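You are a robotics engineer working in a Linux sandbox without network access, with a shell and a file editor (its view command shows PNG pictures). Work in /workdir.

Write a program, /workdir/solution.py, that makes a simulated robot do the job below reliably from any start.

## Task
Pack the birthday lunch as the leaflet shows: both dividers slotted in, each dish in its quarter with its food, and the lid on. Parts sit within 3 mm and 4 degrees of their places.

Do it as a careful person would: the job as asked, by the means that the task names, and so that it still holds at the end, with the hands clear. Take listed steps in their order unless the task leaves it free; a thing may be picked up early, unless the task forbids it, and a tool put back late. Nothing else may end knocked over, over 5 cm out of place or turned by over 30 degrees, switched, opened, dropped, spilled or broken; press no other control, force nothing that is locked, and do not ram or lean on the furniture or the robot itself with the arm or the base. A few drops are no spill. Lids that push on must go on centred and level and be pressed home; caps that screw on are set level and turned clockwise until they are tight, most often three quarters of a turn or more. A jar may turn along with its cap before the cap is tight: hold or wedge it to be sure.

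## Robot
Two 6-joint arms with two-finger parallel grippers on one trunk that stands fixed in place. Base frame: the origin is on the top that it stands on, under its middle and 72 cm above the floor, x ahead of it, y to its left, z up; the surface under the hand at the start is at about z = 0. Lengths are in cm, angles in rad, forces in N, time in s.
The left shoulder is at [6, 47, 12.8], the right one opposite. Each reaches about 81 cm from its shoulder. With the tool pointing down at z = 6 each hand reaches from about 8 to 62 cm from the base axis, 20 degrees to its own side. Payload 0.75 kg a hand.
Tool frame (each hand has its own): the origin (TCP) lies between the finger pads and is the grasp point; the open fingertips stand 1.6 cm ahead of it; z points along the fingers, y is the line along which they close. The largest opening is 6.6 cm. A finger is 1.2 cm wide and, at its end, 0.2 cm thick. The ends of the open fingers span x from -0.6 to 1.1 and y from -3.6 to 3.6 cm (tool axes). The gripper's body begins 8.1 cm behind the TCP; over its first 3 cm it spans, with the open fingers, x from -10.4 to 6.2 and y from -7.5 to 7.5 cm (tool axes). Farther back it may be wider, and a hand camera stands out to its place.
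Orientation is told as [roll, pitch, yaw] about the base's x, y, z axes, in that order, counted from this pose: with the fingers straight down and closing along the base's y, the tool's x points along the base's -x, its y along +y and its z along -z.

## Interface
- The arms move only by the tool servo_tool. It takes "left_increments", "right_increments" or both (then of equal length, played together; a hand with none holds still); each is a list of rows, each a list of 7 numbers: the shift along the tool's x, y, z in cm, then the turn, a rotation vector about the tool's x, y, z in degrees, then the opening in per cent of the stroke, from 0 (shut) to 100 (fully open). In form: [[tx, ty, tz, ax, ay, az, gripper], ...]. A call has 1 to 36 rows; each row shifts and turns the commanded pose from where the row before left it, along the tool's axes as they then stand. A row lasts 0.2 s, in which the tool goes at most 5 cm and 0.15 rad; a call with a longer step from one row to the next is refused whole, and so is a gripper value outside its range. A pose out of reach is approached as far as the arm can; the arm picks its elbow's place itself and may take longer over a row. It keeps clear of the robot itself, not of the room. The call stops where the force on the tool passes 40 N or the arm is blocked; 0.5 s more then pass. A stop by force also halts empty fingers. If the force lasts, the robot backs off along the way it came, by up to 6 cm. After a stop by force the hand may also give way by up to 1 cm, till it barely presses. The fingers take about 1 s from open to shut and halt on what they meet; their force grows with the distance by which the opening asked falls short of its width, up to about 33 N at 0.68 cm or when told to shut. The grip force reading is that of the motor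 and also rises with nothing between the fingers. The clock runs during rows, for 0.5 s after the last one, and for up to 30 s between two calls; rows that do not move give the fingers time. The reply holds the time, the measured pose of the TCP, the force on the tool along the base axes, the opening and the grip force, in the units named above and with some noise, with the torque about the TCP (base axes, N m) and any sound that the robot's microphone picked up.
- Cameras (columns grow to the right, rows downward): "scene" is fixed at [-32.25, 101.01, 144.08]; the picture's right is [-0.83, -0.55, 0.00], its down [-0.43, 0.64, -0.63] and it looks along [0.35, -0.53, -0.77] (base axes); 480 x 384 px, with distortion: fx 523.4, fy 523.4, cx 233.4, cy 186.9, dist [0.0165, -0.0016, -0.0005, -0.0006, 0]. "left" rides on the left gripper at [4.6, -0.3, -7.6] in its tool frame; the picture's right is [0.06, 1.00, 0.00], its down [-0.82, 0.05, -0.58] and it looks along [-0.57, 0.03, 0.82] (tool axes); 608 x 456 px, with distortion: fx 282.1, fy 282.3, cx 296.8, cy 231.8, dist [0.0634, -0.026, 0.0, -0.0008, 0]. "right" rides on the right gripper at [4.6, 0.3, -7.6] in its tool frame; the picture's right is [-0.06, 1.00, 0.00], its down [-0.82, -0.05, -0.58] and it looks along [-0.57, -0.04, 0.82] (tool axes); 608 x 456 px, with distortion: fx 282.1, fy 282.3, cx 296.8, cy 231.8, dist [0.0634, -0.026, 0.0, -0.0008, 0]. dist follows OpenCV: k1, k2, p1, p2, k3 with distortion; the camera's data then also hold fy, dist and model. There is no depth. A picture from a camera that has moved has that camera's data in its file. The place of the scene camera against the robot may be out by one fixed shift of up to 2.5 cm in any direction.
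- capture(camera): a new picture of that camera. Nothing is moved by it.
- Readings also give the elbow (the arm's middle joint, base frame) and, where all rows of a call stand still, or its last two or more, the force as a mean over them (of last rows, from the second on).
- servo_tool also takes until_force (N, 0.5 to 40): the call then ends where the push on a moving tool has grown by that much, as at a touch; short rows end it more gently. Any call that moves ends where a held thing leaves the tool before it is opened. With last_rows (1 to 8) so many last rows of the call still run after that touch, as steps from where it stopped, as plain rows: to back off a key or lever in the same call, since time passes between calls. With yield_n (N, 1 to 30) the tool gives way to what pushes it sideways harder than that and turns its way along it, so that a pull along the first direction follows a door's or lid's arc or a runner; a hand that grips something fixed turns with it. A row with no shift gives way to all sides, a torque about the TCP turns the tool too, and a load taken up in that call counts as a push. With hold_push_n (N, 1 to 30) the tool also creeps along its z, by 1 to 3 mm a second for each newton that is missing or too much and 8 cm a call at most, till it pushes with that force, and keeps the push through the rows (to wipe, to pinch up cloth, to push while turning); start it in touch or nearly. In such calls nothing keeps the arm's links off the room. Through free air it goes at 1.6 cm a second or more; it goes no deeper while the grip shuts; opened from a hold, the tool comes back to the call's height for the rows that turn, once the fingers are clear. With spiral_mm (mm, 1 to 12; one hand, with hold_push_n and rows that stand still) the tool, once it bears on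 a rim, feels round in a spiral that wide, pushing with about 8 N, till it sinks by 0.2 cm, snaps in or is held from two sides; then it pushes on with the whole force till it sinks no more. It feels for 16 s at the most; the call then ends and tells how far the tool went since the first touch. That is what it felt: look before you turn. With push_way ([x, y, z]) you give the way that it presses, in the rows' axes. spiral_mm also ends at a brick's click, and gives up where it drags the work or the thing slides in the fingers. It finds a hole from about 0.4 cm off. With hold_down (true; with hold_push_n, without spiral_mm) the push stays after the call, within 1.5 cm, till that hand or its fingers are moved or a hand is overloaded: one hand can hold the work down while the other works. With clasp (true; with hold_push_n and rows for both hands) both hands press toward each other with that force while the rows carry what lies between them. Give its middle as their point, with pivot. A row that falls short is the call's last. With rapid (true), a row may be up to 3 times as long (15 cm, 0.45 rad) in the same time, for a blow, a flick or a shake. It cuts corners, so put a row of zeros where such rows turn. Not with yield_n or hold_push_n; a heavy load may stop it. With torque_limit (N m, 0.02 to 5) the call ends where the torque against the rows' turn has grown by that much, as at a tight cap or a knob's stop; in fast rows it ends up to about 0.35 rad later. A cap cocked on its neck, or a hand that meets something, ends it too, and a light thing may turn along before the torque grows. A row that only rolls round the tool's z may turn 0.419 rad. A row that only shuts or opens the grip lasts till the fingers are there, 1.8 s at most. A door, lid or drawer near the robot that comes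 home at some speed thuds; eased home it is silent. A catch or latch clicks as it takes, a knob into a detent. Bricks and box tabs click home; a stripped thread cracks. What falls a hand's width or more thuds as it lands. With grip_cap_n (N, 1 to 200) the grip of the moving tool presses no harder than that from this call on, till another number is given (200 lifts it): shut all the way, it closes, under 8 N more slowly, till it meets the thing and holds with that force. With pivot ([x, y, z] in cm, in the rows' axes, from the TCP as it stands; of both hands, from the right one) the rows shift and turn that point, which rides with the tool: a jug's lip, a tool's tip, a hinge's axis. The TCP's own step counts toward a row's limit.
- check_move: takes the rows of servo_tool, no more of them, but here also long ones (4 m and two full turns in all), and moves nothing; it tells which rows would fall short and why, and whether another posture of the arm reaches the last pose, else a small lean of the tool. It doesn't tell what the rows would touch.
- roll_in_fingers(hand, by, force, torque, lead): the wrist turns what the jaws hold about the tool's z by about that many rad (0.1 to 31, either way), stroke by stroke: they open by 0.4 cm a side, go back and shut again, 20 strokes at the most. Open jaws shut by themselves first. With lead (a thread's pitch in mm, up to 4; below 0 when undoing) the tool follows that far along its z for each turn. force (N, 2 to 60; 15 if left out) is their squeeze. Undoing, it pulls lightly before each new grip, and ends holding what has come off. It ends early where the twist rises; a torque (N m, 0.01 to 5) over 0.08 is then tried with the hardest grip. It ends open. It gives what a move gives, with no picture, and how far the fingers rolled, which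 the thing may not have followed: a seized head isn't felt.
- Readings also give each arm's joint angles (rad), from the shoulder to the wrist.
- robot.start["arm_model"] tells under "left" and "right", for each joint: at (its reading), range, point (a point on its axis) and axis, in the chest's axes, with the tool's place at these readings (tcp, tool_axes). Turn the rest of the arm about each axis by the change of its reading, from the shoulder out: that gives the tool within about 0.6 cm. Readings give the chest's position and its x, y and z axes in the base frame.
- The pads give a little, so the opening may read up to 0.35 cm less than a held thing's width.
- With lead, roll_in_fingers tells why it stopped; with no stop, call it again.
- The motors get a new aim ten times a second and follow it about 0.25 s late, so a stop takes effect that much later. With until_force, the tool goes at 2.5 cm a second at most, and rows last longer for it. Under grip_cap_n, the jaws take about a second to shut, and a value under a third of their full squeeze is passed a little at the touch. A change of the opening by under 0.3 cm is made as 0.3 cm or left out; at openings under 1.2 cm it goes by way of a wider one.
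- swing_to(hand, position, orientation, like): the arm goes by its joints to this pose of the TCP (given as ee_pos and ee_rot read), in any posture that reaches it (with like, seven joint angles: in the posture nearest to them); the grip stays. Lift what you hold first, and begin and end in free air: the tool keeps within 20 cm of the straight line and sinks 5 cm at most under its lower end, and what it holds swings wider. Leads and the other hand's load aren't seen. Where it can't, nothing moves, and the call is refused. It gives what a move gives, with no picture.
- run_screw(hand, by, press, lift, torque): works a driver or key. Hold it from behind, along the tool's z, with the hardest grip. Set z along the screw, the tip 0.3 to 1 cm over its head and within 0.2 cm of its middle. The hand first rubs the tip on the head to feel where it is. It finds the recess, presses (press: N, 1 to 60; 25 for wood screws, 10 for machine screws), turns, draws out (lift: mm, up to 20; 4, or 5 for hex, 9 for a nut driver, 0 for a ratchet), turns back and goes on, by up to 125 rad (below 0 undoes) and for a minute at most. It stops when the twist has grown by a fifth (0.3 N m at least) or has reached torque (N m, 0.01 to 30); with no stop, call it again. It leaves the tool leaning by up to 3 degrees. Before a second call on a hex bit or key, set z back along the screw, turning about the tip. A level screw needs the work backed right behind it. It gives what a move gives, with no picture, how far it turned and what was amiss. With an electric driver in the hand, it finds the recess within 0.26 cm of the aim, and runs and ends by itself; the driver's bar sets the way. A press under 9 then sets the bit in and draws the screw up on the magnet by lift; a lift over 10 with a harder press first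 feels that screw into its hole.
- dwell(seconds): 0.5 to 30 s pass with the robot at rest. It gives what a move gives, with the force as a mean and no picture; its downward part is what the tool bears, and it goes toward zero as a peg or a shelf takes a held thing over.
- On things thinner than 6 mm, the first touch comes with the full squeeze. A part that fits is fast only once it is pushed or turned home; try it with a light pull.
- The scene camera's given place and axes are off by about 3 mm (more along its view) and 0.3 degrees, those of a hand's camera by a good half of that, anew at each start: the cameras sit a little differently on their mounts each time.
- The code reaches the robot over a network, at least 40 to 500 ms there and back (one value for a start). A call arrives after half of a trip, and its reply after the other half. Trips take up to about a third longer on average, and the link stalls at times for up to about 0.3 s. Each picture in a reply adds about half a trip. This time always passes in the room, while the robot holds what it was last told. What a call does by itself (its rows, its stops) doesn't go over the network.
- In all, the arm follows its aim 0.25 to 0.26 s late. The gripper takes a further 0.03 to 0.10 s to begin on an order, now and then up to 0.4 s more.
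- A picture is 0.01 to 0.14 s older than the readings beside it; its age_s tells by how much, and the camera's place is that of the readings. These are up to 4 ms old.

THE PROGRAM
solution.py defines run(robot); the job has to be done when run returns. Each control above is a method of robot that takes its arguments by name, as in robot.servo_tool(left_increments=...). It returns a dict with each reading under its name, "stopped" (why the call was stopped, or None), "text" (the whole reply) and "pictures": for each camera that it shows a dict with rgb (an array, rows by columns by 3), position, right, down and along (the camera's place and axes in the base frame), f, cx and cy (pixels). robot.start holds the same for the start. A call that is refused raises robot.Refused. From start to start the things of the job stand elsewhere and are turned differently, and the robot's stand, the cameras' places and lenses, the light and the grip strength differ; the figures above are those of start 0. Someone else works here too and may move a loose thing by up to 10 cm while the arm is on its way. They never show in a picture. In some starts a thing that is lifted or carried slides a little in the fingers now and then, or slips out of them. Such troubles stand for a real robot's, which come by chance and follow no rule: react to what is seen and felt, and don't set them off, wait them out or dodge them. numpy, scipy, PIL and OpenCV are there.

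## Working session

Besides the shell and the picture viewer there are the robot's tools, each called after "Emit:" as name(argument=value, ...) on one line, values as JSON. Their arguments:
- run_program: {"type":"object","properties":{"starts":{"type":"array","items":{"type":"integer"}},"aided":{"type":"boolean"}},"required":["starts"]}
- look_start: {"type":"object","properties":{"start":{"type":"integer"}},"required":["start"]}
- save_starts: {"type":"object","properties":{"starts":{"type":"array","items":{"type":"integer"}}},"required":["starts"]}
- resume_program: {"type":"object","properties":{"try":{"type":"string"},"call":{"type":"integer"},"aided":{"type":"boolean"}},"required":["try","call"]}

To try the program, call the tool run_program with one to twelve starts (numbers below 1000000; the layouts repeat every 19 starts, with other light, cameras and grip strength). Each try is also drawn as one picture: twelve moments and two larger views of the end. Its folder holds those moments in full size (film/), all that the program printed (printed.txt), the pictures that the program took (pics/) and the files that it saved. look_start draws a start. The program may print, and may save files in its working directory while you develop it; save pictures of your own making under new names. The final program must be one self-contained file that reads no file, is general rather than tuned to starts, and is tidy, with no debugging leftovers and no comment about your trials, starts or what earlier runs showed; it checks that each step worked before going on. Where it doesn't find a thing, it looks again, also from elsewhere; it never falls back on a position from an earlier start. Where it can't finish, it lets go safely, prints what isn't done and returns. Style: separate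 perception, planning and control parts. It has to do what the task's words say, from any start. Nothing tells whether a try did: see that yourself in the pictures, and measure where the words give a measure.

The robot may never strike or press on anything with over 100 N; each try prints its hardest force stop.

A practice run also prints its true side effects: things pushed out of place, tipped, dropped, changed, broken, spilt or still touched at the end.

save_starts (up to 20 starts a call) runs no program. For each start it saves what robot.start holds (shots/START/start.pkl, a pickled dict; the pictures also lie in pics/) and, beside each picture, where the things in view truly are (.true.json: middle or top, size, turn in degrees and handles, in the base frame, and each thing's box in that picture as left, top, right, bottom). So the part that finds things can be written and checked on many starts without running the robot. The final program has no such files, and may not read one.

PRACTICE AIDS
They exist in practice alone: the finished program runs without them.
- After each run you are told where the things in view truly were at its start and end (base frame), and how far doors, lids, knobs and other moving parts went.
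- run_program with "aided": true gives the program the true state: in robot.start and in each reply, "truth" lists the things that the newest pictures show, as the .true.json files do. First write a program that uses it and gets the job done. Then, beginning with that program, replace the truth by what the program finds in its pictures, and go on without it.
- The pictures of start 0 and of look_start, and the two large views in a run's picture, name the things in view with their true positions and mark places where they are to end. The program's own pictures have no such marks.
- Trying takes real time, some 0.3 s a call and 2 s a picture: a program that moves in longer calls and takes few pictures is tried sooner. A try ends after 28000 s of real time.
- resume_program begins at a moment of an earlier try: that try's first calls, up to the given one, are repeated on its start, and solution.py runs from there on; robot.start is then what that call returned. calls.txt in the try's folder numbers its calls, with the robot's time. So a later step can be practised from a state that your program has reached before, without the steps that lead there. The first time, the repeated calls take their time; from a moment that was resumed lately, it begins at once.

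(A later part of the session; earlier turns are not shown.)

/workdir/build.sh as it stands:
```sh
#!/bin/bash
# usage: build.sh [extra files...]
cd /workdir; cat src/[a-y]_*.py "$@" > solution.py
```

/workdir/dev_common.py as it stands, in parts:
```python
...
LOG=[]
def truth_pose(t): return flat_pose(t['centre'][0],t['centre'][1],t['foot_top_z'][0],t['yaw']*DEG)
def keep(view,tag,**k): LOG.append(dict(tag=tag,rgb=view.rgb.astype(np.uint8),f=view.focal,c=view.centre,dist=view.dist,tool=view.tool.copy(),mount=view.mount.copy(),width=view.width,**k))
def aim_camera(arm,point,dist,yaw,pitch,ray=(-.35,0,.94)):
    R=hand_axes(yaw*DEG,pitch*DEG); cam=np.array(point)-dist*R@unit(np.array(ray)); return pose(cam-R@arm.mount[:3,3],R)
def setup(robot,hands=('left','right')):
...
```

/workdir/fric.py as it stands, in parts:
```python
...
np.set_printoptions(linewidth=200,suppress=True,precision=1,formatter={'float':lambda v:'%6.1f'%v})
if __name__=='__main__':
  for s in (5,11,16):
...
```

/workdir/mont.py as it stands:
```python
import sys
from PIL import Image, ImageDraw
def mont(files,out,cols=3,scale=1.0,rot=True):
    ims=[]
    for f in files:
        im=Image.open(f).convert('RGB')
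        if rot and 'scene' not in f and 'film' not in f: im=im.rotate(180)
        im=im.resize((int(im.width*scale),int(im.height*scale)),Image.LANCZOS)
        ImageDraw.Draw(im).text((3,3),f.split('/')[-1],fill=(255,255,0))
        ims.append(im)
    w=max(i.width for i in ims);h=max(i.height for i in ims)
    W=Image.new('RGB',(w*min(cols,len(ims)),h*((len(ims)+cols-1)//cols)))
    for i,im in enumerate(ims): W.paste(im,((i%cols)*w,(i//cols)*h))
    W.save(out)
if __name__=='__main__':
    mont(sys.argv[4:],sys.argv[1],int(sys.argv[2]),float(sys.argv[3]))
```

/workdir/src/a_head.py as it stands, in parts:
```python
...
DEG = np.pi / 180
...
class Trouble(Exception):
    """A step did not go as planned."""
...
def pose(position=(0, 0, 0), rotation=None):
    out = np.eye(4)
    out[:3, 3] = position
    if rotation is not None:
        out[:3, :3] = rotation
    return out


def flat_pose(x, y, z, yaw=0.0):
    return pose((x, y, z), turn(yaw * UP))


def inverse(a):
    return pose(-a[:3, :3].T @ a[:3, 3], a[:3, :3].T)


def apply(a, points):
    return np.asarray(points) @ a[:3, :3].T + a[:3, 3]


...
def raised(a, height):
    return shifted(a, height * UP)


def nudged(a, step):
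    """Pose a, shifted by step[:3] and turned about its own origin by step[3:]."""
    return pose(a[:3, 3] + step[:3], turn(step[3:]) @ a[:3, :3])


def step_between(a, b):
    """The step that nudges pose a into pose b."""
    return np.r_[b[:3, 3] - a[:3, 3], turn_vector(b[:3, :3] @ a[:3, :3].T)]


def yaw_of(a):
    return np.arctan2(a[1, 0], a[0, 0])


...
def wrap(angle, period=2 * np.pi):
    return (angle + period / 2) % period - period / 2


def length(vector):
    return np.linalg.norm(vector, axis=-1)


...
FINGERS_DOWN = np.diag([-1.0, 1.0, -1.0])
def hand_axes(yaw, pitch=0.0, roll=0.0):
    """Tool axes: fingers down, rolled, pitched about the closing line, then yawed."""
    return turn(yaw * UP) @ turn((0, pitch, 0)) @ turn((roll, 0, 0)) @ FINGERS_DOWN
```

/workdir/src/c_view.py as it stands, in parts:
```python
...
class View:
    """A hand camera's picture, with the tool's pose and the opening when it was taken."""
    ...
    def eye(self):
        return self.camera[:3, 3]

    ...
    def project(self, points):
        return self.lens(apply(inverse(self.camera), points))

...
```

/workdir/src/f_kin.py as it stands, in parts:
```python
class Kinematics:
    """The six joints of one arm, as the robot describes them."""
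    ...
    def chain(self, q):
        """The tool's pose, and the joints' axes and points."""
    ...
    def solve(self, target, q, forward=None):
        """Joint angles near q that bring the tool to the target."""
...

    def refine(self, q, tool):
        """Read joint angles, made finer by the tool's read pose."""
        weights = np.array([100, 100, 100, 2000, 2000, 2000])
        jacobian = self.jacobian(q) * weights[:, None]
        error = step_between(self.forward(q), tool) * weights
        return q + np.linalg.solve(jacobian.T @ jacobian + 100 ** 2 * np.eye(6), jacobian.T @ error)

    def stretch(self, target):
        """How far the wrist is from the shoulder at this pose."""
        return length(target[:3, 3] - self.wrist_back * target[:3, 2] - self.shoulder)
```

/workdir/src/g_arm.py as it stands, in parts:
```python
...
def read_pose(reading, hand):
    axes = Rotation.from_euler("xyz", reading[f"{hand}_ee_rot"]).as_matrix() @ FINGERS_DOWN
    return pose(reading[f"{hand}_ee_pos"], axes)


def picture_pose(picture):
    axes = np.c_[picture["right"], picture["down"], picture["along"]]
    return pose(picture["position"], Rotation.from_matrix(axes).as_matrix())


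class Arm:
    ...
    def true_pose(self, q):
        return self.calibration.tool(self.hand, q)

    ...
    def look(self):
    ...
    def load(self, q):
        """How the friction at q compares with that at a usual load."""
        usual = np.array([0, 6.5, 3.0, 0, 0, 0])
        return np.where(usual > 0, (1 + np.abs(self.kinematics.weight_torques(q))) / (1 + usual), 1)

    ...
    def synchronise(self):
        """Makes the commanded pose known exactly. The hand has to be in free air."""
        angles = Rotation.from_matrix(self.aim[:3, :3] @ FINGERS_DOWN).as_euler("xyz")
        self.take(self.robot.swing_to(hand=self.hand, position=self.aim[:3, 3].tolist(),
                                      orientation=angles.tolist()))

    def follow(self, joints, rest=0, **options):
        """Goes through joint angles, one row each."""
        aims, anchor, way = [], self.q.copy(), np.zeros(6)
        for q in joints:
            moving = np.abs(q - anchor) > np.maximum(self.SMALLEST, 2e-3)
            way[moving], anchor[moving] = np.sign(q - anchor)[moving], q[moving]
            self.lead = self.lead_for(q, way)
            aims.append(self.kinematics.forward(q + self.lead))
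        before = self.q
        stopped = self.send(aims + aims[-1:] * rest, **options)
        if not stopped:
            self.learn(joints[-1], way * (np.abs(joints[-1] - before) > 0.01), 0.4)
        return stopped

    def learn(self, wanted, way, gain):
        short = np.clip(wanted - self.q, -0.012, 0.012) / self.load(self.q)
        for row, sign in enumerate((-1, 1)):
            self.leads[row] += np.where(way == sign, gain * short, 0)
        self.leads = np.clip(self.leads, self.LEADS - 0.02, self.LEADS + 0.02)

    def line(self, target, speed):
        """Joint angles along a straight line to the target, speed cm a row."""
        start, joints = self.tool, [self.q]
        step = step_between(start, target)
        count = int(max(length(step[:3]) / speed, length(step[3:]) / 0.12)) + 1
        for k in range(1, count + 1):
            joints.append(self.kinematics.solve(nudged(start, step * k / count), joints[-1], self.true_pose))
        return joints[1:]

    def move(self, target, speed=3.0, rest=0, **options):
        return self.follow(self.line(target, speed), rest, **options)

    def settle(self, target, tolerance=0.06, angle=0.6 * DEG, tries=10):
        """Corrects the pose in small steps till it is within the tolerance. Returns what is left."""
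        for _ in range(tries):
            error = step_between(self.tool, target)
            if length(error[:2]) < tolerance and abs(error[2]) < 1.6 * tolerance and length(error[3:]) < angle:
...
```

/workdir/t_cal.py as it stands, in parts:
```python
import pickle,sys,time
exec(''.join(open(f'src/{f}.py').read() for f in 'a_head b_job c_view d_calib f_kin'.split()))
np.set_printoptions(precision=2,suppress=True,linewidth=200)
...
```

```bash
cd /workdir && ls runs/006_start11/pics | head -70; head -c 3000 runs/006_start11/calls.txt; python - <<'E'
import pickle
s=pickle.load(open('shots/0/start.pkl','rb'))
print(s['arm_model'])
E
```

```text
000_left.json
000_left.png
000_right.json
000_right.png
000_scene.json
000_scene.png
003_left.json
003_left.png
007_right.json
007_right.png
009_left.json
009_left.png
012_left.json
012_left.png
014_left.json
014_left.png
018_right.json
018_right.png
021_right.json
021_right.png
023_right.json
023_right.png
036_left.json
036_left.png
042_left.json
042_left.png
059_left.json
059_left.png
067_left.json
067_left.png
073_left.json
073_left.png
081_left.json
081_left.png
089_left.json
089_left.png
094_left.json
094_left.png
099_left.json
099_left.png
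115_left.json
115_left.png
122_left.json
122_left.png
138_left.json
138_left.png
154_left.json
154_left.png
169_left.json
169_left.png
185_left.json
185_left.png
201_left.json
201_left.png
216_left.json
216_left.png
232_left.json
232_left.png
247_left.json
247_left.png
1 0.9 s swing_to
2 3.2 s servo_tool
3 3.5 s capture
4 4.8 s swing_to
5 8.5 s servo_tool
6 8.8 s capture
7 12.3 s servo_tool
8 12.7 s capture
9 15.6 s servo_tool
10 15.9 s capture
11 19.4 s servo_tool
12 19.7 s capture
13 23.0 s servo_tool
14 26.5 s servo_tool
15 26.8 s capture
16 29.7 s servo_tool
17 30.1 s capture
18 33.5 s servo_tool
19 33.9 s capture
20 37.6 s servo_tool
21 38.7 s servo_tool
22 41.0 s servo_tool
23 42.8 s servo_tool
24 43.9 s servo_tool
25 44.9 s servo_tool
26 45.9 s servo_tool
27 47.0 s servo_tool
28 48.1 s servo_tool
29 48.4 s capture
30 49.8 s servo_tool
31 53.5 s servo_tool
32 54.8 s servo_tool
33 55.8 s servo_tool
34 56.2 s capture
35 57.6 s servo_tool
36 59.9 s servo_tool
37 61.1 s servo_tool
38 62.1 s servo_tool
39 63.2 s servo_tool
40 64.3 s servo_tool
41 65.4 s servo_tool
42 66.4 s servo_tool
43 67.5 s servo_tool
44 68.5 s servo_tool
45 69.5 s servo_tool
46 70.6 s servo_tool
47 71.7 s servo_tool
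48 72.0 s capture
49 73.4 s servo_tool
50 76.9 s servo_tool
51 78.2 s servo_tool
52 79.2 s servo_tool
53 80.3 s servo_tool
54 81.3 s servo_tool
55 81.6 s capture
56 83.1 s servo_tool
57 89.4 s servo_tool
58 90.7 s servo_tool
59 91.1 s capture
60 92.5 s servo_tool
61 95.0 s servo_tool
62 96.3 s servo_tool
63 97.4 s servo_tool
64 98.4 s servo_tool
65 99.5 s servo_tool
66 99.8 s capture
67 101.2 s servo_tool
68 105.1 s servo_tool
69 106.4 s servo_tool
70 107.5 s servo_tool
71 108.5 s servo_tool
72 109.0 s capture
73 110.4 s servo_tool
74 112.7 s servo_tool
75 113.9 s servo_tool
76 114.3 s capture
77 115.7 s servo_tool
78 119.2 s servo_tool
79 120.5 s servo_tool
80 120.8 s capture
81 122.3 s servo_tool
82 125.2 s servo_tool
83 132.7 s servo_tool
84 133.7 s servo_tool
85 134.8 s servo_tool
86 135.8 s servo_tool
87 136.9 s servo_tool
88 137.9 s servo_tool
89 139.0 s servo_tool
90 140.1 s servo_tool
91 141.1 s servo_tool
92 142.1 s servo_tool
93 143.2 s servo_tool
94 143.5 s capture
95 147.7 s servo_tool
96 153.8 s servo_tool
97 154.9 s servo_tool
98 156.1 s servo_tool
99 156.4 s capture
100 158.2 s servo_tool
101 159.8 s servo_tool
102 167.6 s servo_tool
103 168.8 s servo_tool
104 169.8 s servo_tool
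105 170.8 s servo_tool
106 172.0 s servo_tool
107 173.1 s servo_tool
108 174.2 s servo_tool
109 175.2 s servo_tool
110 176.2 s servo_tool
111 177.4 s servo_tool
112 178.4 s servo_tool
113 178.8 s capture
114 183.2 s servo_tool
115 189.1 s servo_tool
116 191.0 s servo_tool
117 192.2 s servo_tool
118 193.2 s servo_tool
119 194.2 s servo_tool
120 195.3 s servo_tool
121 196.5 s servo_tool
122 197.6 s servo_tool
123 198.6 s servo_tool
124 199.6 s servo_tool
125 200.7 s servo_tool
126 201.8 s servo_tool
127 202.1 s capture
128 203.3 s servo_tool
129 207.4 s servo_tool
130 209.1 s servo_tool
131 210.1 s servo_tool
132 211.3 s servo_tool
133 212.3 s servo_tool
134 213.4 s servo_tool
135 214.5 s servo_tool
136 215.5 s servo_tool
137 216.5 s servo_tool
138 217.5 s servo_tool
139 218.6 s servo_tool
140 219.6 s servo_tool
141 220.0 s capture
142 221{'left': {'at': [0.87284, 0.10088, 0.0, 1.31772, -0.00017, 1.73957, 0.86813], 'range': [[-3.05433, 3.05433], [-1.81514, 1.22173], [0.0, 0.0], [0.03491, 3.10669], [-3.05433, 3.05433], [-1.8326, 2.19911], [-3.05433, 3.05433]], 'point': [[6.0, 47.0, -4.8], [6.0, 47.0, 0.0], [6.0, 47.0, 0.0], [11.75, 40.15, 29.25], [24.45, 25.0, 32.29], [30.81, 17.43, 33.8], [30.7, 17.56, 23.33]], 'axis': [[0.0, 0.0, -1.0], [0.7661, 0.6427, 0.0], [0.0, 0.0, 0.0], [0.7661, 0.6427, 0.0], [-0.6353, 0.7573, -0.1517], [0.7661, 0.6427, 0.0002], [0.0104, -0.0127, 0.9999]], 'slides': [False, False, False, False, False, False, False], 'tcp': [30.61, 17.68, 13.83], 'tool_axes': [[-0.9999, 0.0037, 0.0097], [0.0038, 0.9999, 0.0127], [-0.0096, 0.0127, -0.9999]]}, 'right': {'at': [0.93829, 0.45029, 0.0, 0.96255, 0.00035, 1.74673, 0.93445], 'range': [[-3.05433, 3.05433], [-1.81514, 1.22173], [0.0, 0.0], [0.03491, 3.10669], [-3.05433, 3.05433], [-1.8326, 2.19911], [-3.05433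, 3.05433]], 'point': [[6.0, -47.0, -4.8], [6.0, -47.0, 0.0], [6.0, -47.0, 0.0], [16.89, -32.14, 24.42], [28.57, -16.21, 27.56], [34.4, -8.25, 29.14], [34.29, -8.4, 18.66]], 'axis': [[0.0, 0.0, 1.0], [-0.8065, 0.5912, 0.0], [0.0, 0.0, 0.0], [-0.8065, 0.5912, 0.0], [0.5838, 0.7965, 0.1572], [-0.8066, 0.5912, 0.0004], [-0.011, -0.0143, -0.9998]], 'slides': [False, False, False, False, False, False, False], 'tcp': [34.19, -8.54, 9.17], 'tool_axes': [[-0.9999, -0.0031, 0.0102], [-0.0032, 0.9999, -0.0143], [-0.0102, -0.0143, -0.9998]]}}
```

View /workdir/start0/pics/000_scene.png

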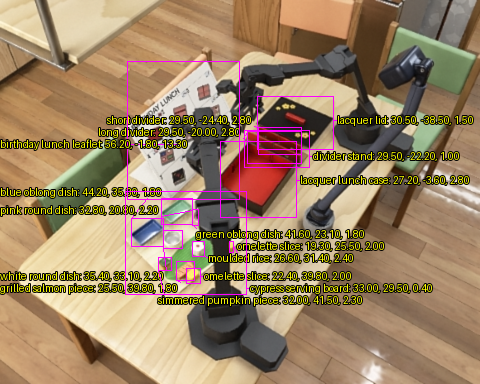

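```bash
cd /workdir && P=runs/006_start11/pics; python mont.py tmp/m.png 3 0.9 $P/036_left.png $P/042_left.png $P/059_left.png $P/067_left.png $P/073_left.png $P/081_left.png $P/089_left.png $P/094_left.png $P/099_left.png
```

```text
(no output)
```

View /workdir/tmp/m.png

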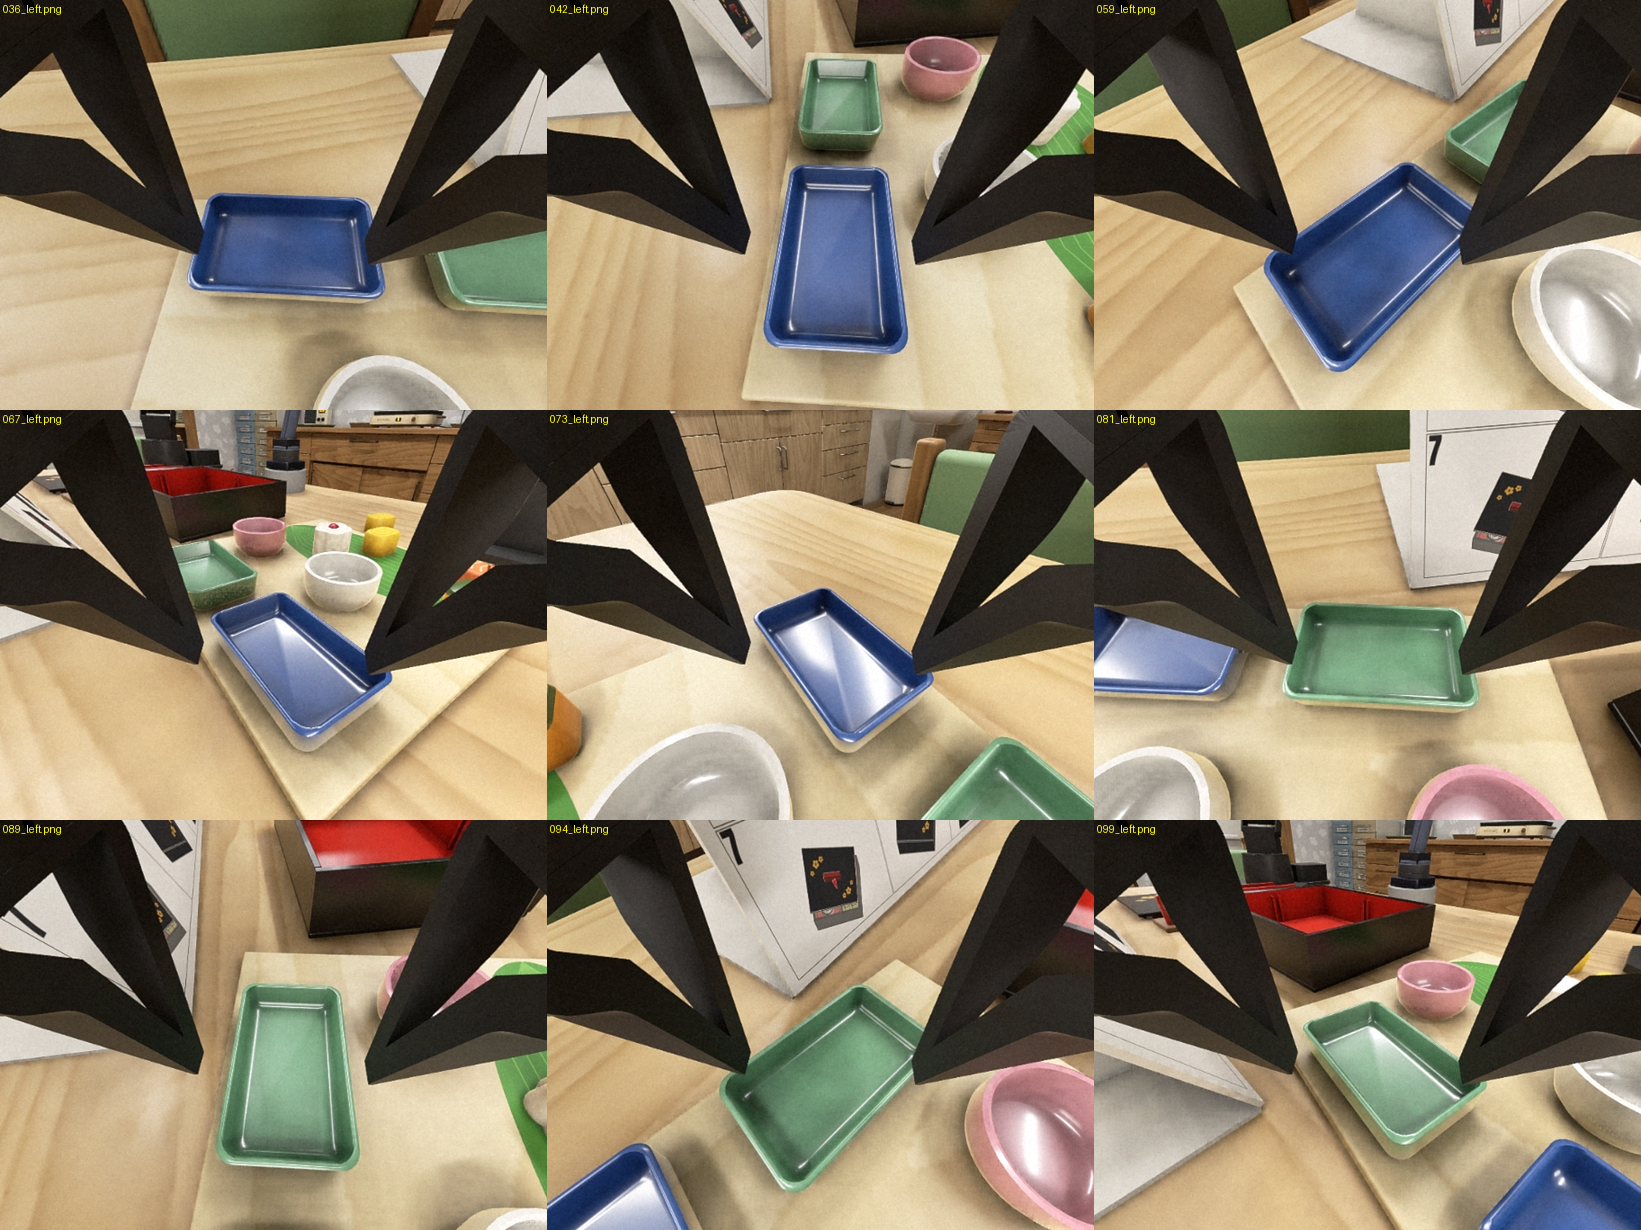

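```bash
cd /workdir && cat > tmp/chk.py <<'E'
import sys,json,pickle; sys.path.insert(0,'.')
exec(open('src/a_head.py').read()); exec(open('src/f_kin.py').read()); exec(open('src/g_arm.py').read())
np.set_printoptions(precision=2,suppress=True,linewidth=200)
s=pickle.load(open('shots/11/start.pkl','rb'))
k=Kinematics(s['arm_model']['left'],np.array(s['chest position']))
mount=inverse(read_pose(s,'left'))@picture_pose(s['pictures']['left'])
for n in ('067','073','094','099','115'):
    j=json.load(open(f'runs/006_start11/pics/{n}_left.json'))
    T=picture_pose(j)@inverse(mount)
    az=np.arctan2(-(T[1,3]-47),T[0,3]-6); yaw=yaw_of(pose(rotation=T[:3,:3]@FINGERS_DOWN))
    q=k.at.copy(); q[0]=az; q[5]=wrap(az+yaw); print(n,T[:3,3],round(yaw/DEG),k.solve(T,q))
E
python tmp/chk.py
```

```text
067 [47.2  42.04  6.57] -142 [-0.    0.45  1.53  0.26  1.42 -2.55]
073 [41.44 38.32  6.64] 38 [ 0.35  0.08  2.06 -0.26  0.88  1.17]
094 [41.34 28.69  6.01] -59 [ 0.47  0.25  1.82  0.03  1.06 -0.58]
099 [44.57 29.83  6.41] -143 [ 0.27  0.43  1.57  0.33  1.34 -2.32]
115 [42.76 27.85  6.61] 161 [ 0.43  0.5   1.44  0.11  1.52 -3.05]
```

```bash
cd /workdir && python - <<'E'
p='src/f_kin.py'; s=open(p).read()
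s=s.replace('''    def refine(self, q, tool):''','''    def posture(self, target, forward=None):
        """The joint angles for a pose, with the elbow up and the wrist unflipped."""
        q = np.r_[self.at[0], 0.3, 1.4, 0, 1.4, 0]
        now, wanted = self.points[4] - self.shoulder, self.wrist(target) - self.shoulder
        q[0] += self.axes[0, 2] * wrap(np.arctan2(wanted[1], wanted[0]) - np.arctan2(now[1], now[0]))
        tool, axes, _ = self.chain(q)
        q[5] = np.arctan2(np.cross(tool[:3, 1], target[:3, 1]) @ axes[5], tool[:3, 1] @ target[:3, 1])
        q = self.solve(target, q, forward)
        q[5] = wrap(q[5])
        return q

    def room(self, q):
        """How far the joint that is nearest to a limit is from it."""
        return min(np.min(q - self.limits[:, 0]), np.min(self.limits[:, 1] - q))

    def refine(self, q, tool):''')
s=s.replace('''    def stretch(self, target):
        """How far the wrist is from the shoulder at this pose."""
        return length(target[:3, 3] - self.wrist_back * target[:3, 2] - self.shoulder)''','''    def wrist(self, target):
        return target[..., :3, 3] - self.wrist_back * target[..., :3, 2]

    def stretch(self, target):
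        """How far the wrist is from the shoulder at this pose."""
        return length(self.wrist(target) - self.shoulder)''')
open(p,'w').write(s)
p='src/g_arm.py'; s=open(p).read()
a=s.index('    def line(self, target, speed):'); b=s.index('    def move(self')
s=s[:a]+'''    def line(self, target, speed):
        """Joint angles along a straight line to the target, speed cm a row. The wrist rolls
        the way that its limits allow."""
        twist = np.eye(6)[5] * (self.kinematics.posture(target, self.true_pose)[5] - self.q[5])
        start, joints = self.tool, [self.q]
        step = step_between(start, self.true_pose(self.kinematics.posture(target, self.true_pose) - twist))
        count = int(max(length(step[:3]) / speed, (length(step[3:]) + abs(twist[5])) / 0.135)) + 1
        shares = np.arange(1, count + 1) / count
        for share in shares:
            joints.append(self.kinematics.solve(nudged(start, step * share), joints[-1], self.true_pose))
        joints = np.array(joints[1:]) + shares[:, None] * twist
        if self.kinematics.room(joints) < 0.02:
            raise Trouble("a move would take a joint past its limit")
        return joints

'''+s[b:]
s=s.replace('''        if not stopped:
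            self.learn(joints[-1], way''','''        if not stopped and np.abs(joints[-1] - self.q).max() > 0.15:
            self.aim, self.lead = read_pose(self.reading, self.hand), np.zeros(6)
            self.synchronise()
            raise Trouble("the arm did not follow its path")
        if not stopped:
            self.learn(joints[-1], way''')
open(p,'w').write(s)
E
cat > e4.py <<'E'
def run(robot):
    arms,cal,tr=setup(robot); a=arms['left']; rng=np.random.default_rng(0)
    def shot(a,name,T):
        if a.kinematics.stretch(T)>58: return
        try:
            if a.kinematics.room(a.kinematics.posture(T))<0.1: return
        except Trouble: return
        z=max(T[2,3],a.tool[2,3],11)
        j=np.vstack([a.line(raised(a.tool,z-a.tool[2,3]),3)])
        a.follow(j); a.move(raised(T,z-T[2,3])); a.move(T,rest=2)
        v=a.look(); keep(v,name)
    try:
        for name in ('white round dish','pink round dish','grilled salmon piece','omelette slice','omelette slice2','simmered pumpkin piece','moulded rice'):
            t=tr[name]
            views=((-12,10,12),(-102,25,12),(-57,30,12),(-140,-25,15),(40,-25,15),(0,-30,16),(-90,-30,16),(90,-25,15),(135,-20,15),(90,15,12))
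            if 'dish' in name: views=views[:4]
            for yaw,pitch,d in sorted(views):
                T=aim_camera(a,t['centre'],d,yaw,pitch,(-.42,0,.9)); T[2,3]=max(T[2,3],6.0)
                shot(a,name,T)
        print(a.leads*1e3)
        a.move(raised(a.tool,8)); a.move(pose((25,35,22),hand_axes(0))); a=arms['right']
        for name in ('long divider','short divider','lacquer lid'):
            t=tr[name]
            for yaw,pitch,d in sorted(((0,20,22),(0,0,14),(90,0,15),(-90,0,15),(50,0,18),(-90,-20,20),(90,-25,20))):
                T=aim_camera(a,t['centre'],d,yaw,pitch,(-.42,0,.9)); T[2,3]=max(T[2,3],8)
                shot(a,name,T)
        t=tr['lacquer lunch case']; C=cal.case
        for p,yaw in (((11,0,4),-90),((-11,0,4),90),((0,9,4),0),((0,0,0),0)):
            shot(a,'case',aim_camera(a,apply(C,p),16,yaw,0,(-.42,0,.9)))
        print(a.leads*1e3)
    finally:
        pickle.dump((tr,LOG),open('log.pkl','wb'))
E
./build.sh dev_common.py e4.py
```

```text
(no output)
```

Emit:
run_program(starts=[11], aided=true)

```text
start 11: the program crashed; ended at 276 s after 141 calls; force stops 0; side effects: none; picture: runs/007_start11/film.png
truly, at the start (base frame, cm): lacquer lunch case middle [27.5, 4.3, 2.8], turned -91.0 degrees; long divider middle [29.5, -15.0, 2.8], turned 0.0 degrees; short divider middle [29.5, -19.4, 2.8], turned 0.0 degrees; blue oblong dish middle [44.2, 40.3, 1.8], turned -102.0 degrees; green oblong dish middle [41.6, 28.1, 1.8], turned -102.0 degrees; white round dish middle [35.4, 38.1, 2.2], turned -102.0 degrees; pink round dish middle [32.8, 25.8, 2.2], turned -102.0 degrees; grilled salmon piece middle [25.5, 44.8, 1.8], turned -102.0 degrees; omelette slice middle [23.6, 36.0, 2.0], turned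 -102.0 degrees; omelette slice middle [14.6, 31.7, 1.2], turned -119.0 degrees; simmered pumpkin piece middle [32.0, 46.5, 2.3], turned -102.0 degrees; moulded rice middle [28.5, 32.6, 2.4], turned -102.0 degrees; lacquer lid middle [30.5, -33.5, 1.5], turned 0.0 degrees; birthday lunch leaflet middle [56.4, 3.5, 13.3], turned -91.0 degrees; divider stand middle [29.5, -17.2, 1.0], turned 0.0 degrees; cypress serving board middle [33.0, 34.5, 0.4], turned -102.0 degrees
truly, at the end (base frame, cm): lacquer lunch case middle [27.5, 4.3, 2.8], turned -91.0 degrees; long divider middle [29.5, -15.0, 2.8], turned 0.0 degrees; short divider middle [29.5, -19.4, 2.8], turned 0.0 degrees; blue oblong dish middle [44.2, 40.3, 1.8], turned -102.0 degrees; green oblong dish middle [41.6, 28.1, 1.8], turned -102.0 degrees; white round dish middle [35.4, 38.1, 2.2], turned -102.0 degrees; pink round dish middle [27.8, 26.2, 2.2], turned -101.0 degrees; grilled salmon piece middle [25.5, 44.8, 1.8], turned -102.0 degrees; omelette slice middle [23.6, 36.0, 2.0], turned -102.0 degrees; omelette slice middle [14.6, 31.7, 1.2], turned -119.0 degrees; simmered pumpkin piece middle [32.0, 46.5, 2.3], turned -102.0 degrees; moulded rice middle [28.5, 32.6, 2.4], turned -102.0 degrees; lacquer lid middle [30.5, -33.5, 1.5], turned 0.0 degrees; cypress serving board middle [33.0, 34.5, 0.4], turned -102.0 degrees; divider stand middle [29.5, -17.2, 1.0], turned 0.0 degrees
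left (np.float64(1.0178571428571428), np.int64(114), np.float64(2.761139747431544))
left (np.float64(1.0), np.int64(112), np.float64(0.3027933550350205))
left (np.float64(1.0), np.int64(85), np.float64(0.9883122363483303))
right (np.float64(1.0144927536231885), np.int64(140), np.float64(2.0386594873166937))
right (np.float64(1.0158730158730158), np.int64(128), np.float64(0.7350972038238912))
right (np.float64(1.0303030303030303), np.int64(68), np.float64(1.7757367955645047))
Traceback (most recent call last):
  File "solution.py", line 671, in run
    shot(a,name,T)
    ~~~~^^^^^^^^^^
  File "solution.py", line 662, in shot
    a.follow(j); a.move(raised(T,z-T[2,3])); a.move(T,rest=2)
                                             ~~~~~~^^^^^^^^^^
  File "solution.py", line 603, in move
    return self.follow(self.line(target, speed), rest, **options)
           ~~~~~~~~~~~^^^^^^^^^^^^^^^^^^^^^^^^^^^^^^^^^^^^^^^^^^^
  File "solution.py", line 575, in follow
    self.synchronise()
    ~~~~~~~~~~~~~~~~^^
  File "solution.py", line 560, in synchronise
    self.take(self.robot.swing_to(hand=self.hand, position=self.aim[:3, 3].tolist(),
              ~~~~~~~~~~~~~~~~~~~^^^^^^^^^^^^^^^^^^^^^^^^^^^^^^^^^^^^^^^^^^^^^^^^^^^
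Refused: it found no way there; nothing moved
```

```bash
cd /workdir && tail -12 runs/007_start11/calls.txt; python - <<'E'
import pickle
tr,L=pickle.load(open('runs/007_start11/log.pkl','rb'))
import numpy as np
np.set_printoptions(precision=2,suppress=True,linewidth=200)
for i,l in enumerate(L): print(i,l['tag'],l['tool'][:3,3],l['tool'][:3,2])
E
```

```text
129 247.4 s capture
130 248.8 s servo_tool
131 256.3 s servo_tool
132 258.1 s servo_tool
133 258.6 s capture
134 259.9 s servo_tool
135 265.3 s servo_tool
136 267.1 s servo_tool
137 267.4 s capture
138 268.8 s servo_tool
139 274.2 s servo_tool
140 275.6 s servo_tool
0 white round dish [38.61 40.49  6.5 ] [-0.33 -0.26 -0.91]
1 white round dish [35.51 37.04  5.96] [ 0.09  0.41 -0.91]
2 white round dish [36.27 37.19  5.87] [-0.28  0.41 -0.87]
3 white round dish [35.6  38.23  5.96] [-0.17  0.03 -0.98]
4 pink round dish [35.98 28.05  6.76] [-0.33 -0.27 -0.91]
5 pink round dish [32.85 24.76  5.87] [ 0.08  0.42 -0.9 ]
6 pink round dish [33.6  24.76  6.01] [-0.27  0.41 -0.87]
7 pink round dish [33.06 25.9   5.97] [-0.17  0.04 -0.98]
8 grilled salmon piece [28.72 47.07  6.39] [-0.32 -0.28 -0.91]
9 grilled salmon piece [25.64 43.69  5.95] [ 0.09  0.41 -0.91]
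10 grilled salmon piece [25.78 49.79  6.65] [ 0.   -0.5  -0.87]
11 grilled salmon piece [26.37 43.88  6.04] [-0.27  0.42 -0.87]
12 grilled salmon piece [25.72 44.95  6.06] [-0.18  0.03 -0.98]
13 grilled salmon piece [20.3  45.01  8.37] [ 0.5  -0.   -0.87]
14 grilled salmon piece [22.29 42.66  7.94] [ 0.32  0.28 -0.9 ]
15 grilled salmon piece [25.28 41.12  7.74] [-0.    0.44 -0.9 ]
16 grilled salmon piece [24.84 45.21  7.07] [-0.01 -0.25 -0.97]
17 grilled salmon piece [27.38 42.44  7.46] [-0.26  0.26 -0.93]
18 omelette slice [26.34 38.37  7.35] [-0.34 -0.27 -0.9 ]
19 omelette slice [23.29 35.48  6.97] [ 0.08  0.42 -0.9 ]
20 omelette slice [23.31 40.96  7.76] [-0.01 -0.5  -0.87]
21 omelette slice [24.08 35.33  6.79] [-0.28  0.43 -0.86]
22 omelette slice [23.31 36.43  6.92] [-0.19  0.05 -0.98]
23 omelette slice [18.13 36.87  8.94] [ 0.49  0.01 -0.87]
24 omelette slice [20.14 34.29  8.64] [ 0.32  0.28 -0.9 ]
25 omelette slice [23.06 32.69  8.51] [-0.    0.44 -0.9 ]
26 omelette slice [22.68 36.92  8.09] [-0.01 -0.24 -0.97]
27 omelette slice2 [17.16 34.31  8.21] [-0.34 -0.26 -0.9 ]
28 omelette slice2 [14.53 31.39  8.22] [ 0.09  0.43 -0.9 ]
```

View /workdir/runs/007_start11/film.png

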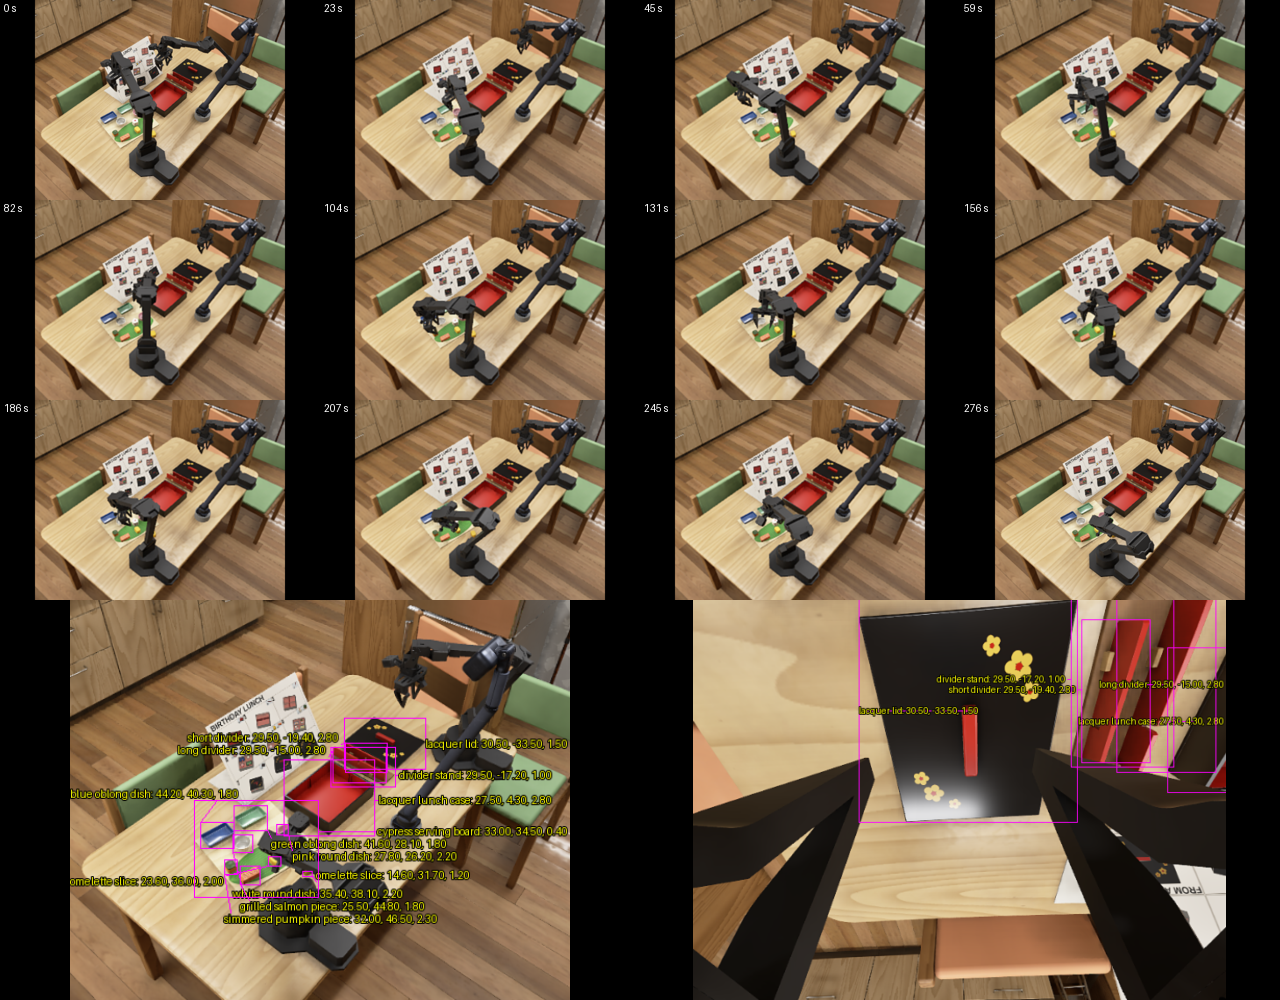

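```bash
cd /workdir && cat > crops.py <<'E'
import sys,pickle
for f in 'a_head b_job c_view'.split(): exec(open(f'/workdir/src/{f}.py').read())
np.set_printoptions(precision=2,suppress=True,linewidth=200)
def mkview(l): return View(dict(rgb=l['rgb'],f=l['f'][0],fy=l['f'][1],cx=l['c'][0],cy=l['c'][1],dist=l['dist']),l['tool'],l['mount'],l['width'])
def tpose(t): return flat_pose(t['centre'][0],t['centre'][1],t['foot_top_z'][0],t['yaw']*DEG)
def crop(v,p,r=3.0,size=300,img=None):
    c=v.project(np.array(p,float)); R=r*282/length(v.eye-p)*1.05; s=size/2/R
    M=np.array([[-s,0,size/2+s*c[0]],[0,-s,size/2+s*c[1]]])
    return cv2.warpAffine((v.rgb if img is None else img).astype(np.uint8),M,(size,size),flags=cv2.INTER_CUBIC),M
def sheet(ims,out,cols):
    h=max(i.shape[0] for i in ims); w=max(i.shape[1] for i in ims)
    W=np.zeros((h*((len(ims)+cols-1)//cols),w*min(cols,len(ims)),3),np.uint8)
    for i,im in enumerate(ims): W[(i//cols)*h:(i//cols)*h+im.shape[0],(i%cols)*w:(i%cols)*w+im.shape[1]]=im
    cv2.imwrite(out,W[...,::-1])
if __name__=='__main__':
    tr,L=pickle.load(open(sys.argv[1],'rb')); ims=[]
    for i in eval(sys.argv[2]):
        l=L[i]; t=tr[l['tag']]; im,_=crop(mkview(l),t['centre'],max(t['size'])*.72); cv2.putText(im,str(i),(3,14),0,.5,(255,255,0)); ims.append(im)
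    sheet(ims,'tmp/m.png',5)
E
python crops.py runs/007_start11/log.pkl "list(range(8,28))"
```

```text
(no output)
```

View /workdir/tmp/m.png

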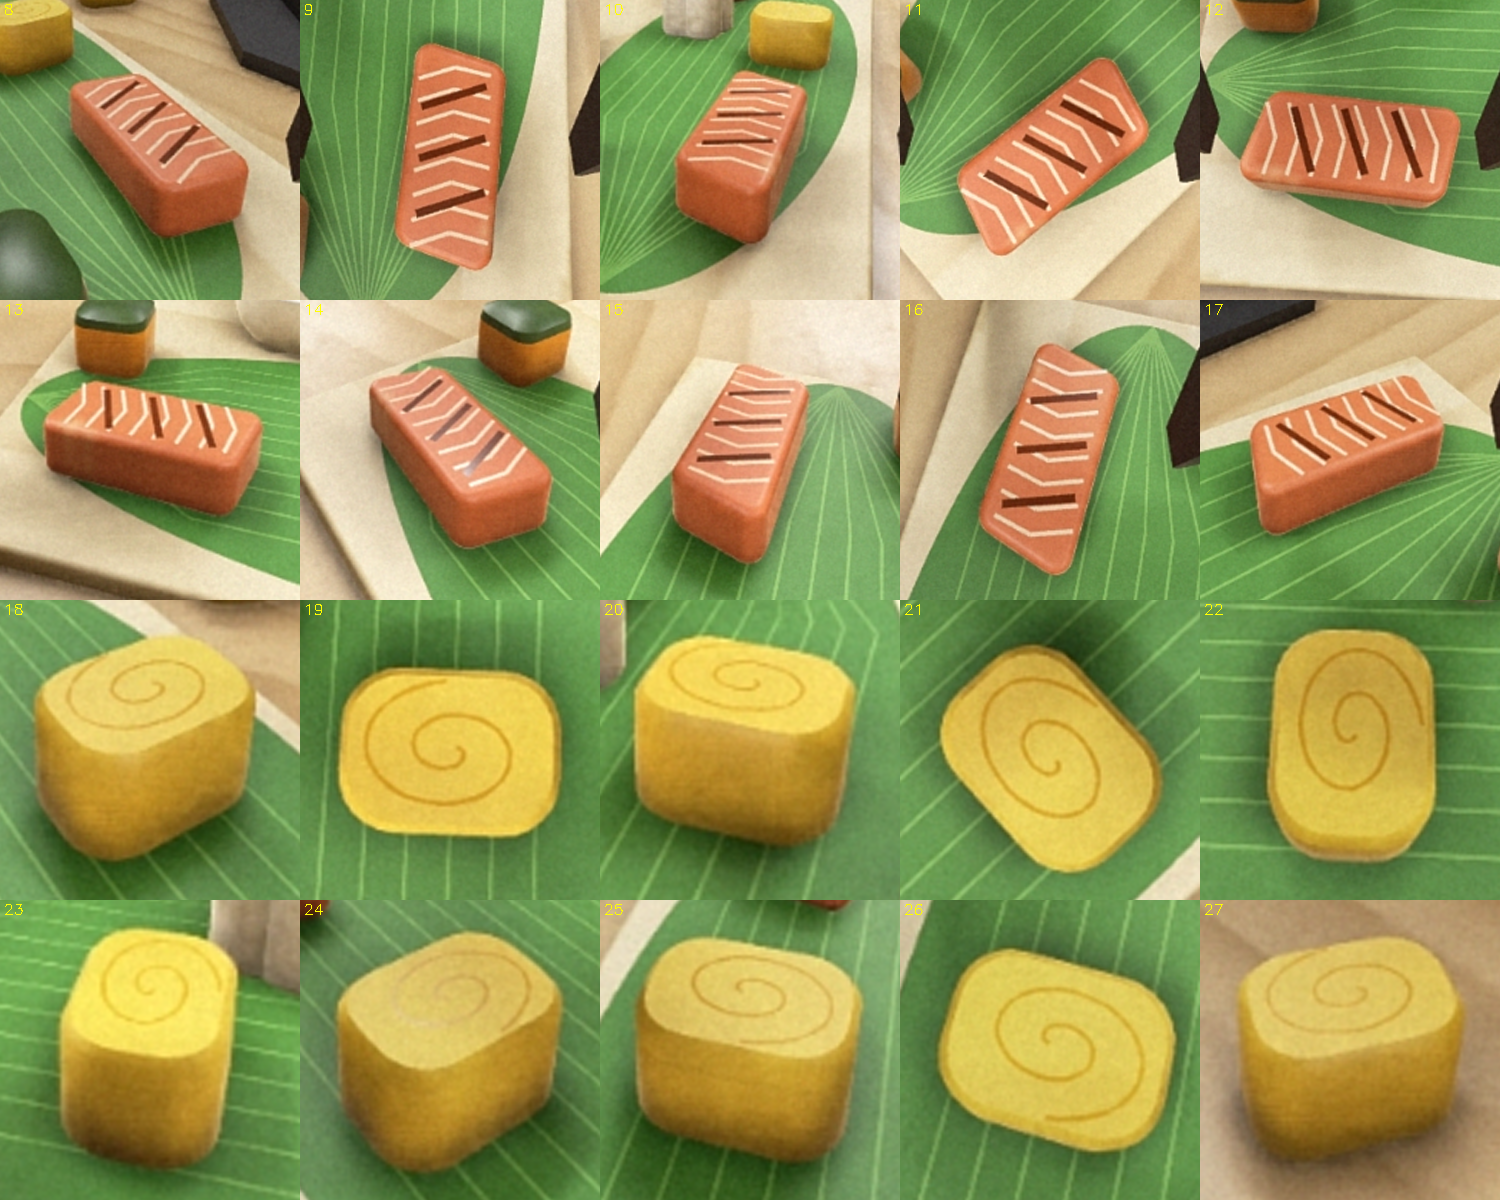

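```bash
cd /workdir && cat >> dev_common.py <<'E'
class Proxy:
    def __init__(s,robot): s.r=robot; s.start=robot.start; s.Refused=robot.Refused; s.n=0; s.f=open('texts.txt','w'); s.truth=None
    def __getattr__(s,name):
        def call(**k):
            out=getattr(s.r,name)(**k); s.n+=1
            if out.get('truth'): s.truth=out['truth']
            lines=[l for l in out['text'].split('\n') if not l.startswith(('left_','right_','chest','time'))]
            h='left' if 'left_increments' in k or k.get('hand')=='left' else 'right'
            s.f.write(f"{s.n} {name} {h} t={out.get('time')} pos={out.get(h+'_ee_pos')} F={out.get(h+'_ft_force')} w={out.get(h+'_grip_width')} ff={out.get(h+'_finger_force')} | {' '.join(lines)[:300]}\n"); s.f.flush()
            return out
        return call
E
python - <<'E'
p='/workdir/e4.py'; s=open(p).read()
s=s.replace("arms,cal,tr=setup(robot)","robot=Proxy(robot); arms,cal,tr=setup(robot)")
s=s.replace("if a.kinematics.stretch(T)>58: return","if a.kinematics.stretch(T)>58 or length((a.kinematics.wrist(T)-a.kinematics.shoulder)[:2])<14: return")
s=s.replace("for name in ('white round dish','pink round dish','grilled salmon piece','omelette slice','omelette slice2','simmered pumpkin piece','moulded rice'):","for name in ('simmered pumpkin piece','moulded rice','white round dish'):")
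s=s.replace("            if 'dish' in name: views=views[:4]\n","            if 'dish' in name: views=((-90,-35,16),(0,-35,16))\n")
open(p,'w').write(s)
E
./build.sh dev_common.py e4.py
```

```text
(no output)
```

Emit:
run_program(starts=[11], aided=true)

```text
start 11: the program ran to its end; ended at 364 s after 196 calls; force stops 0; side effects: none; picture: runs/008_start11/film.png
truly, at the start (base frame, cm): lacquer lunch case middle [27.5, 4.3, 2.8], turned -91.0 degrees; long divider middle [29.5, -15.0, 2.8], turned 0.0 degrees; short divider middle [29.5, -19.4, 2.8], turned 0.0 degrees; blue oblong dish middle [44.2, 40.3, 1.8], turned -102.0 degrees; green oblong dish middle [41.6, 28.1, 1.8], turned -102.0 degrees; white round dish middle [35.4, 38.1, 2.2], turned -102.0 degrees; pink round dish middle [32.8, 25.8, 2.2], turned -102.0 degrees; grilled salmon piece middle [25.5, 44.8, 1.8], turned -102.0 degrees; omelette slice middle [23.6, 36.0, 2.0], turned -102.0 degrees; omelette slice middle [14.6, 31.7, 1.2], turned -119.0 degrees; simmered pumpkin piece middle [32.0, 46.5, 2.3], turned -102.0 degrees; moulded rice middle [28.5, 32.6, 2.4], turned -102.0 degrees; lacquer lid middle [30.5, -33.5, 1.5], turned 0.0 degrees; birthday lunch leaflet middle [56.4, 3.5, 13.3], turned -91.0 degrees; divider stand middle [29.5, -17.2, 1.0], turned 0.0 degrees; cypress serving board middle [33.0, 34.5, 0.4], turned -102.0 degrees
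truly, at the end (base frame, cm): lacquer lunch case middle [27.5, 4.3, 2.8], turned -91.0 degrees; long divider middle [29.5, -15.0, 2.8], turned 0.0 degrees; short divider middle [29.5, -19.4, 2.8], turned 0.0 degrees; blue oblong dish middle [44.2, 40.3, 1.8], turned -102.0 degrees; green oblong dish middle [41.6, 28.1, 1.8], turned -102.0 degrees; white round dish middle [35.4, 38.1, 2.2], turned -102.0 degrees; pink round dish middle [32.8, 25.8, 2.2], turned -102.0 degrees; grilled salmon piece middle [25.5, 44.8, 1.8], turned -102.0 degrees; omelette slice middle [23.6, 36.0, 2.0], turned -102.0 degrees; simmered pumpkin piece middle [32.0, 46.5, 2.3], turned -102.0 degrees; moulded rice middle [28.5, 32.6, 2.4], turned -102.0 degrees; lacquer lid middle [30.5, -33.5, 1.5], turned 0.0 degrees; divider stand middle [29.5, -17.2, 1.0], turned 0.0 degrees; cypress serving board middle [33.0, 34.5, 0.4], turned -102.0 degrees; birthday lunch leaflet middle [56.4, 3.5, 13.3], turned -91.0 degrees
left (np.float64(1.0178571428571428), np.int64(114), np.float64(2.7763970338404285))
left (np.float64(1.008849557522124), np.int64(114), np.float64(0.2825543393743189))
left (np.float64(1.0119047619047619), np.int64(85), np.float64(0.36042737173812806))
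right (np.float64(1.0218978102189782), np.int64(140), np.float64(2.073110268593056))
right (np.float64(1.007936507936508), np.int64(127), np.float64(0.6604580362462782))
right (np.float64(1.0454545454545454), np.int64(69), np.float64(1.312837966917176))
[[  0.74 -21.06 -17.79  -7.16  -8.57  -6.41]
 [  3.29   4.77  -0.37   6.2    6.27  -0.18]]
[[ -4.69 -33.74 -13.47  -0.47  -2.08  -6.34]
 [  1.27  -5.4   -2.95   8.35   3.42   2.04]]
```

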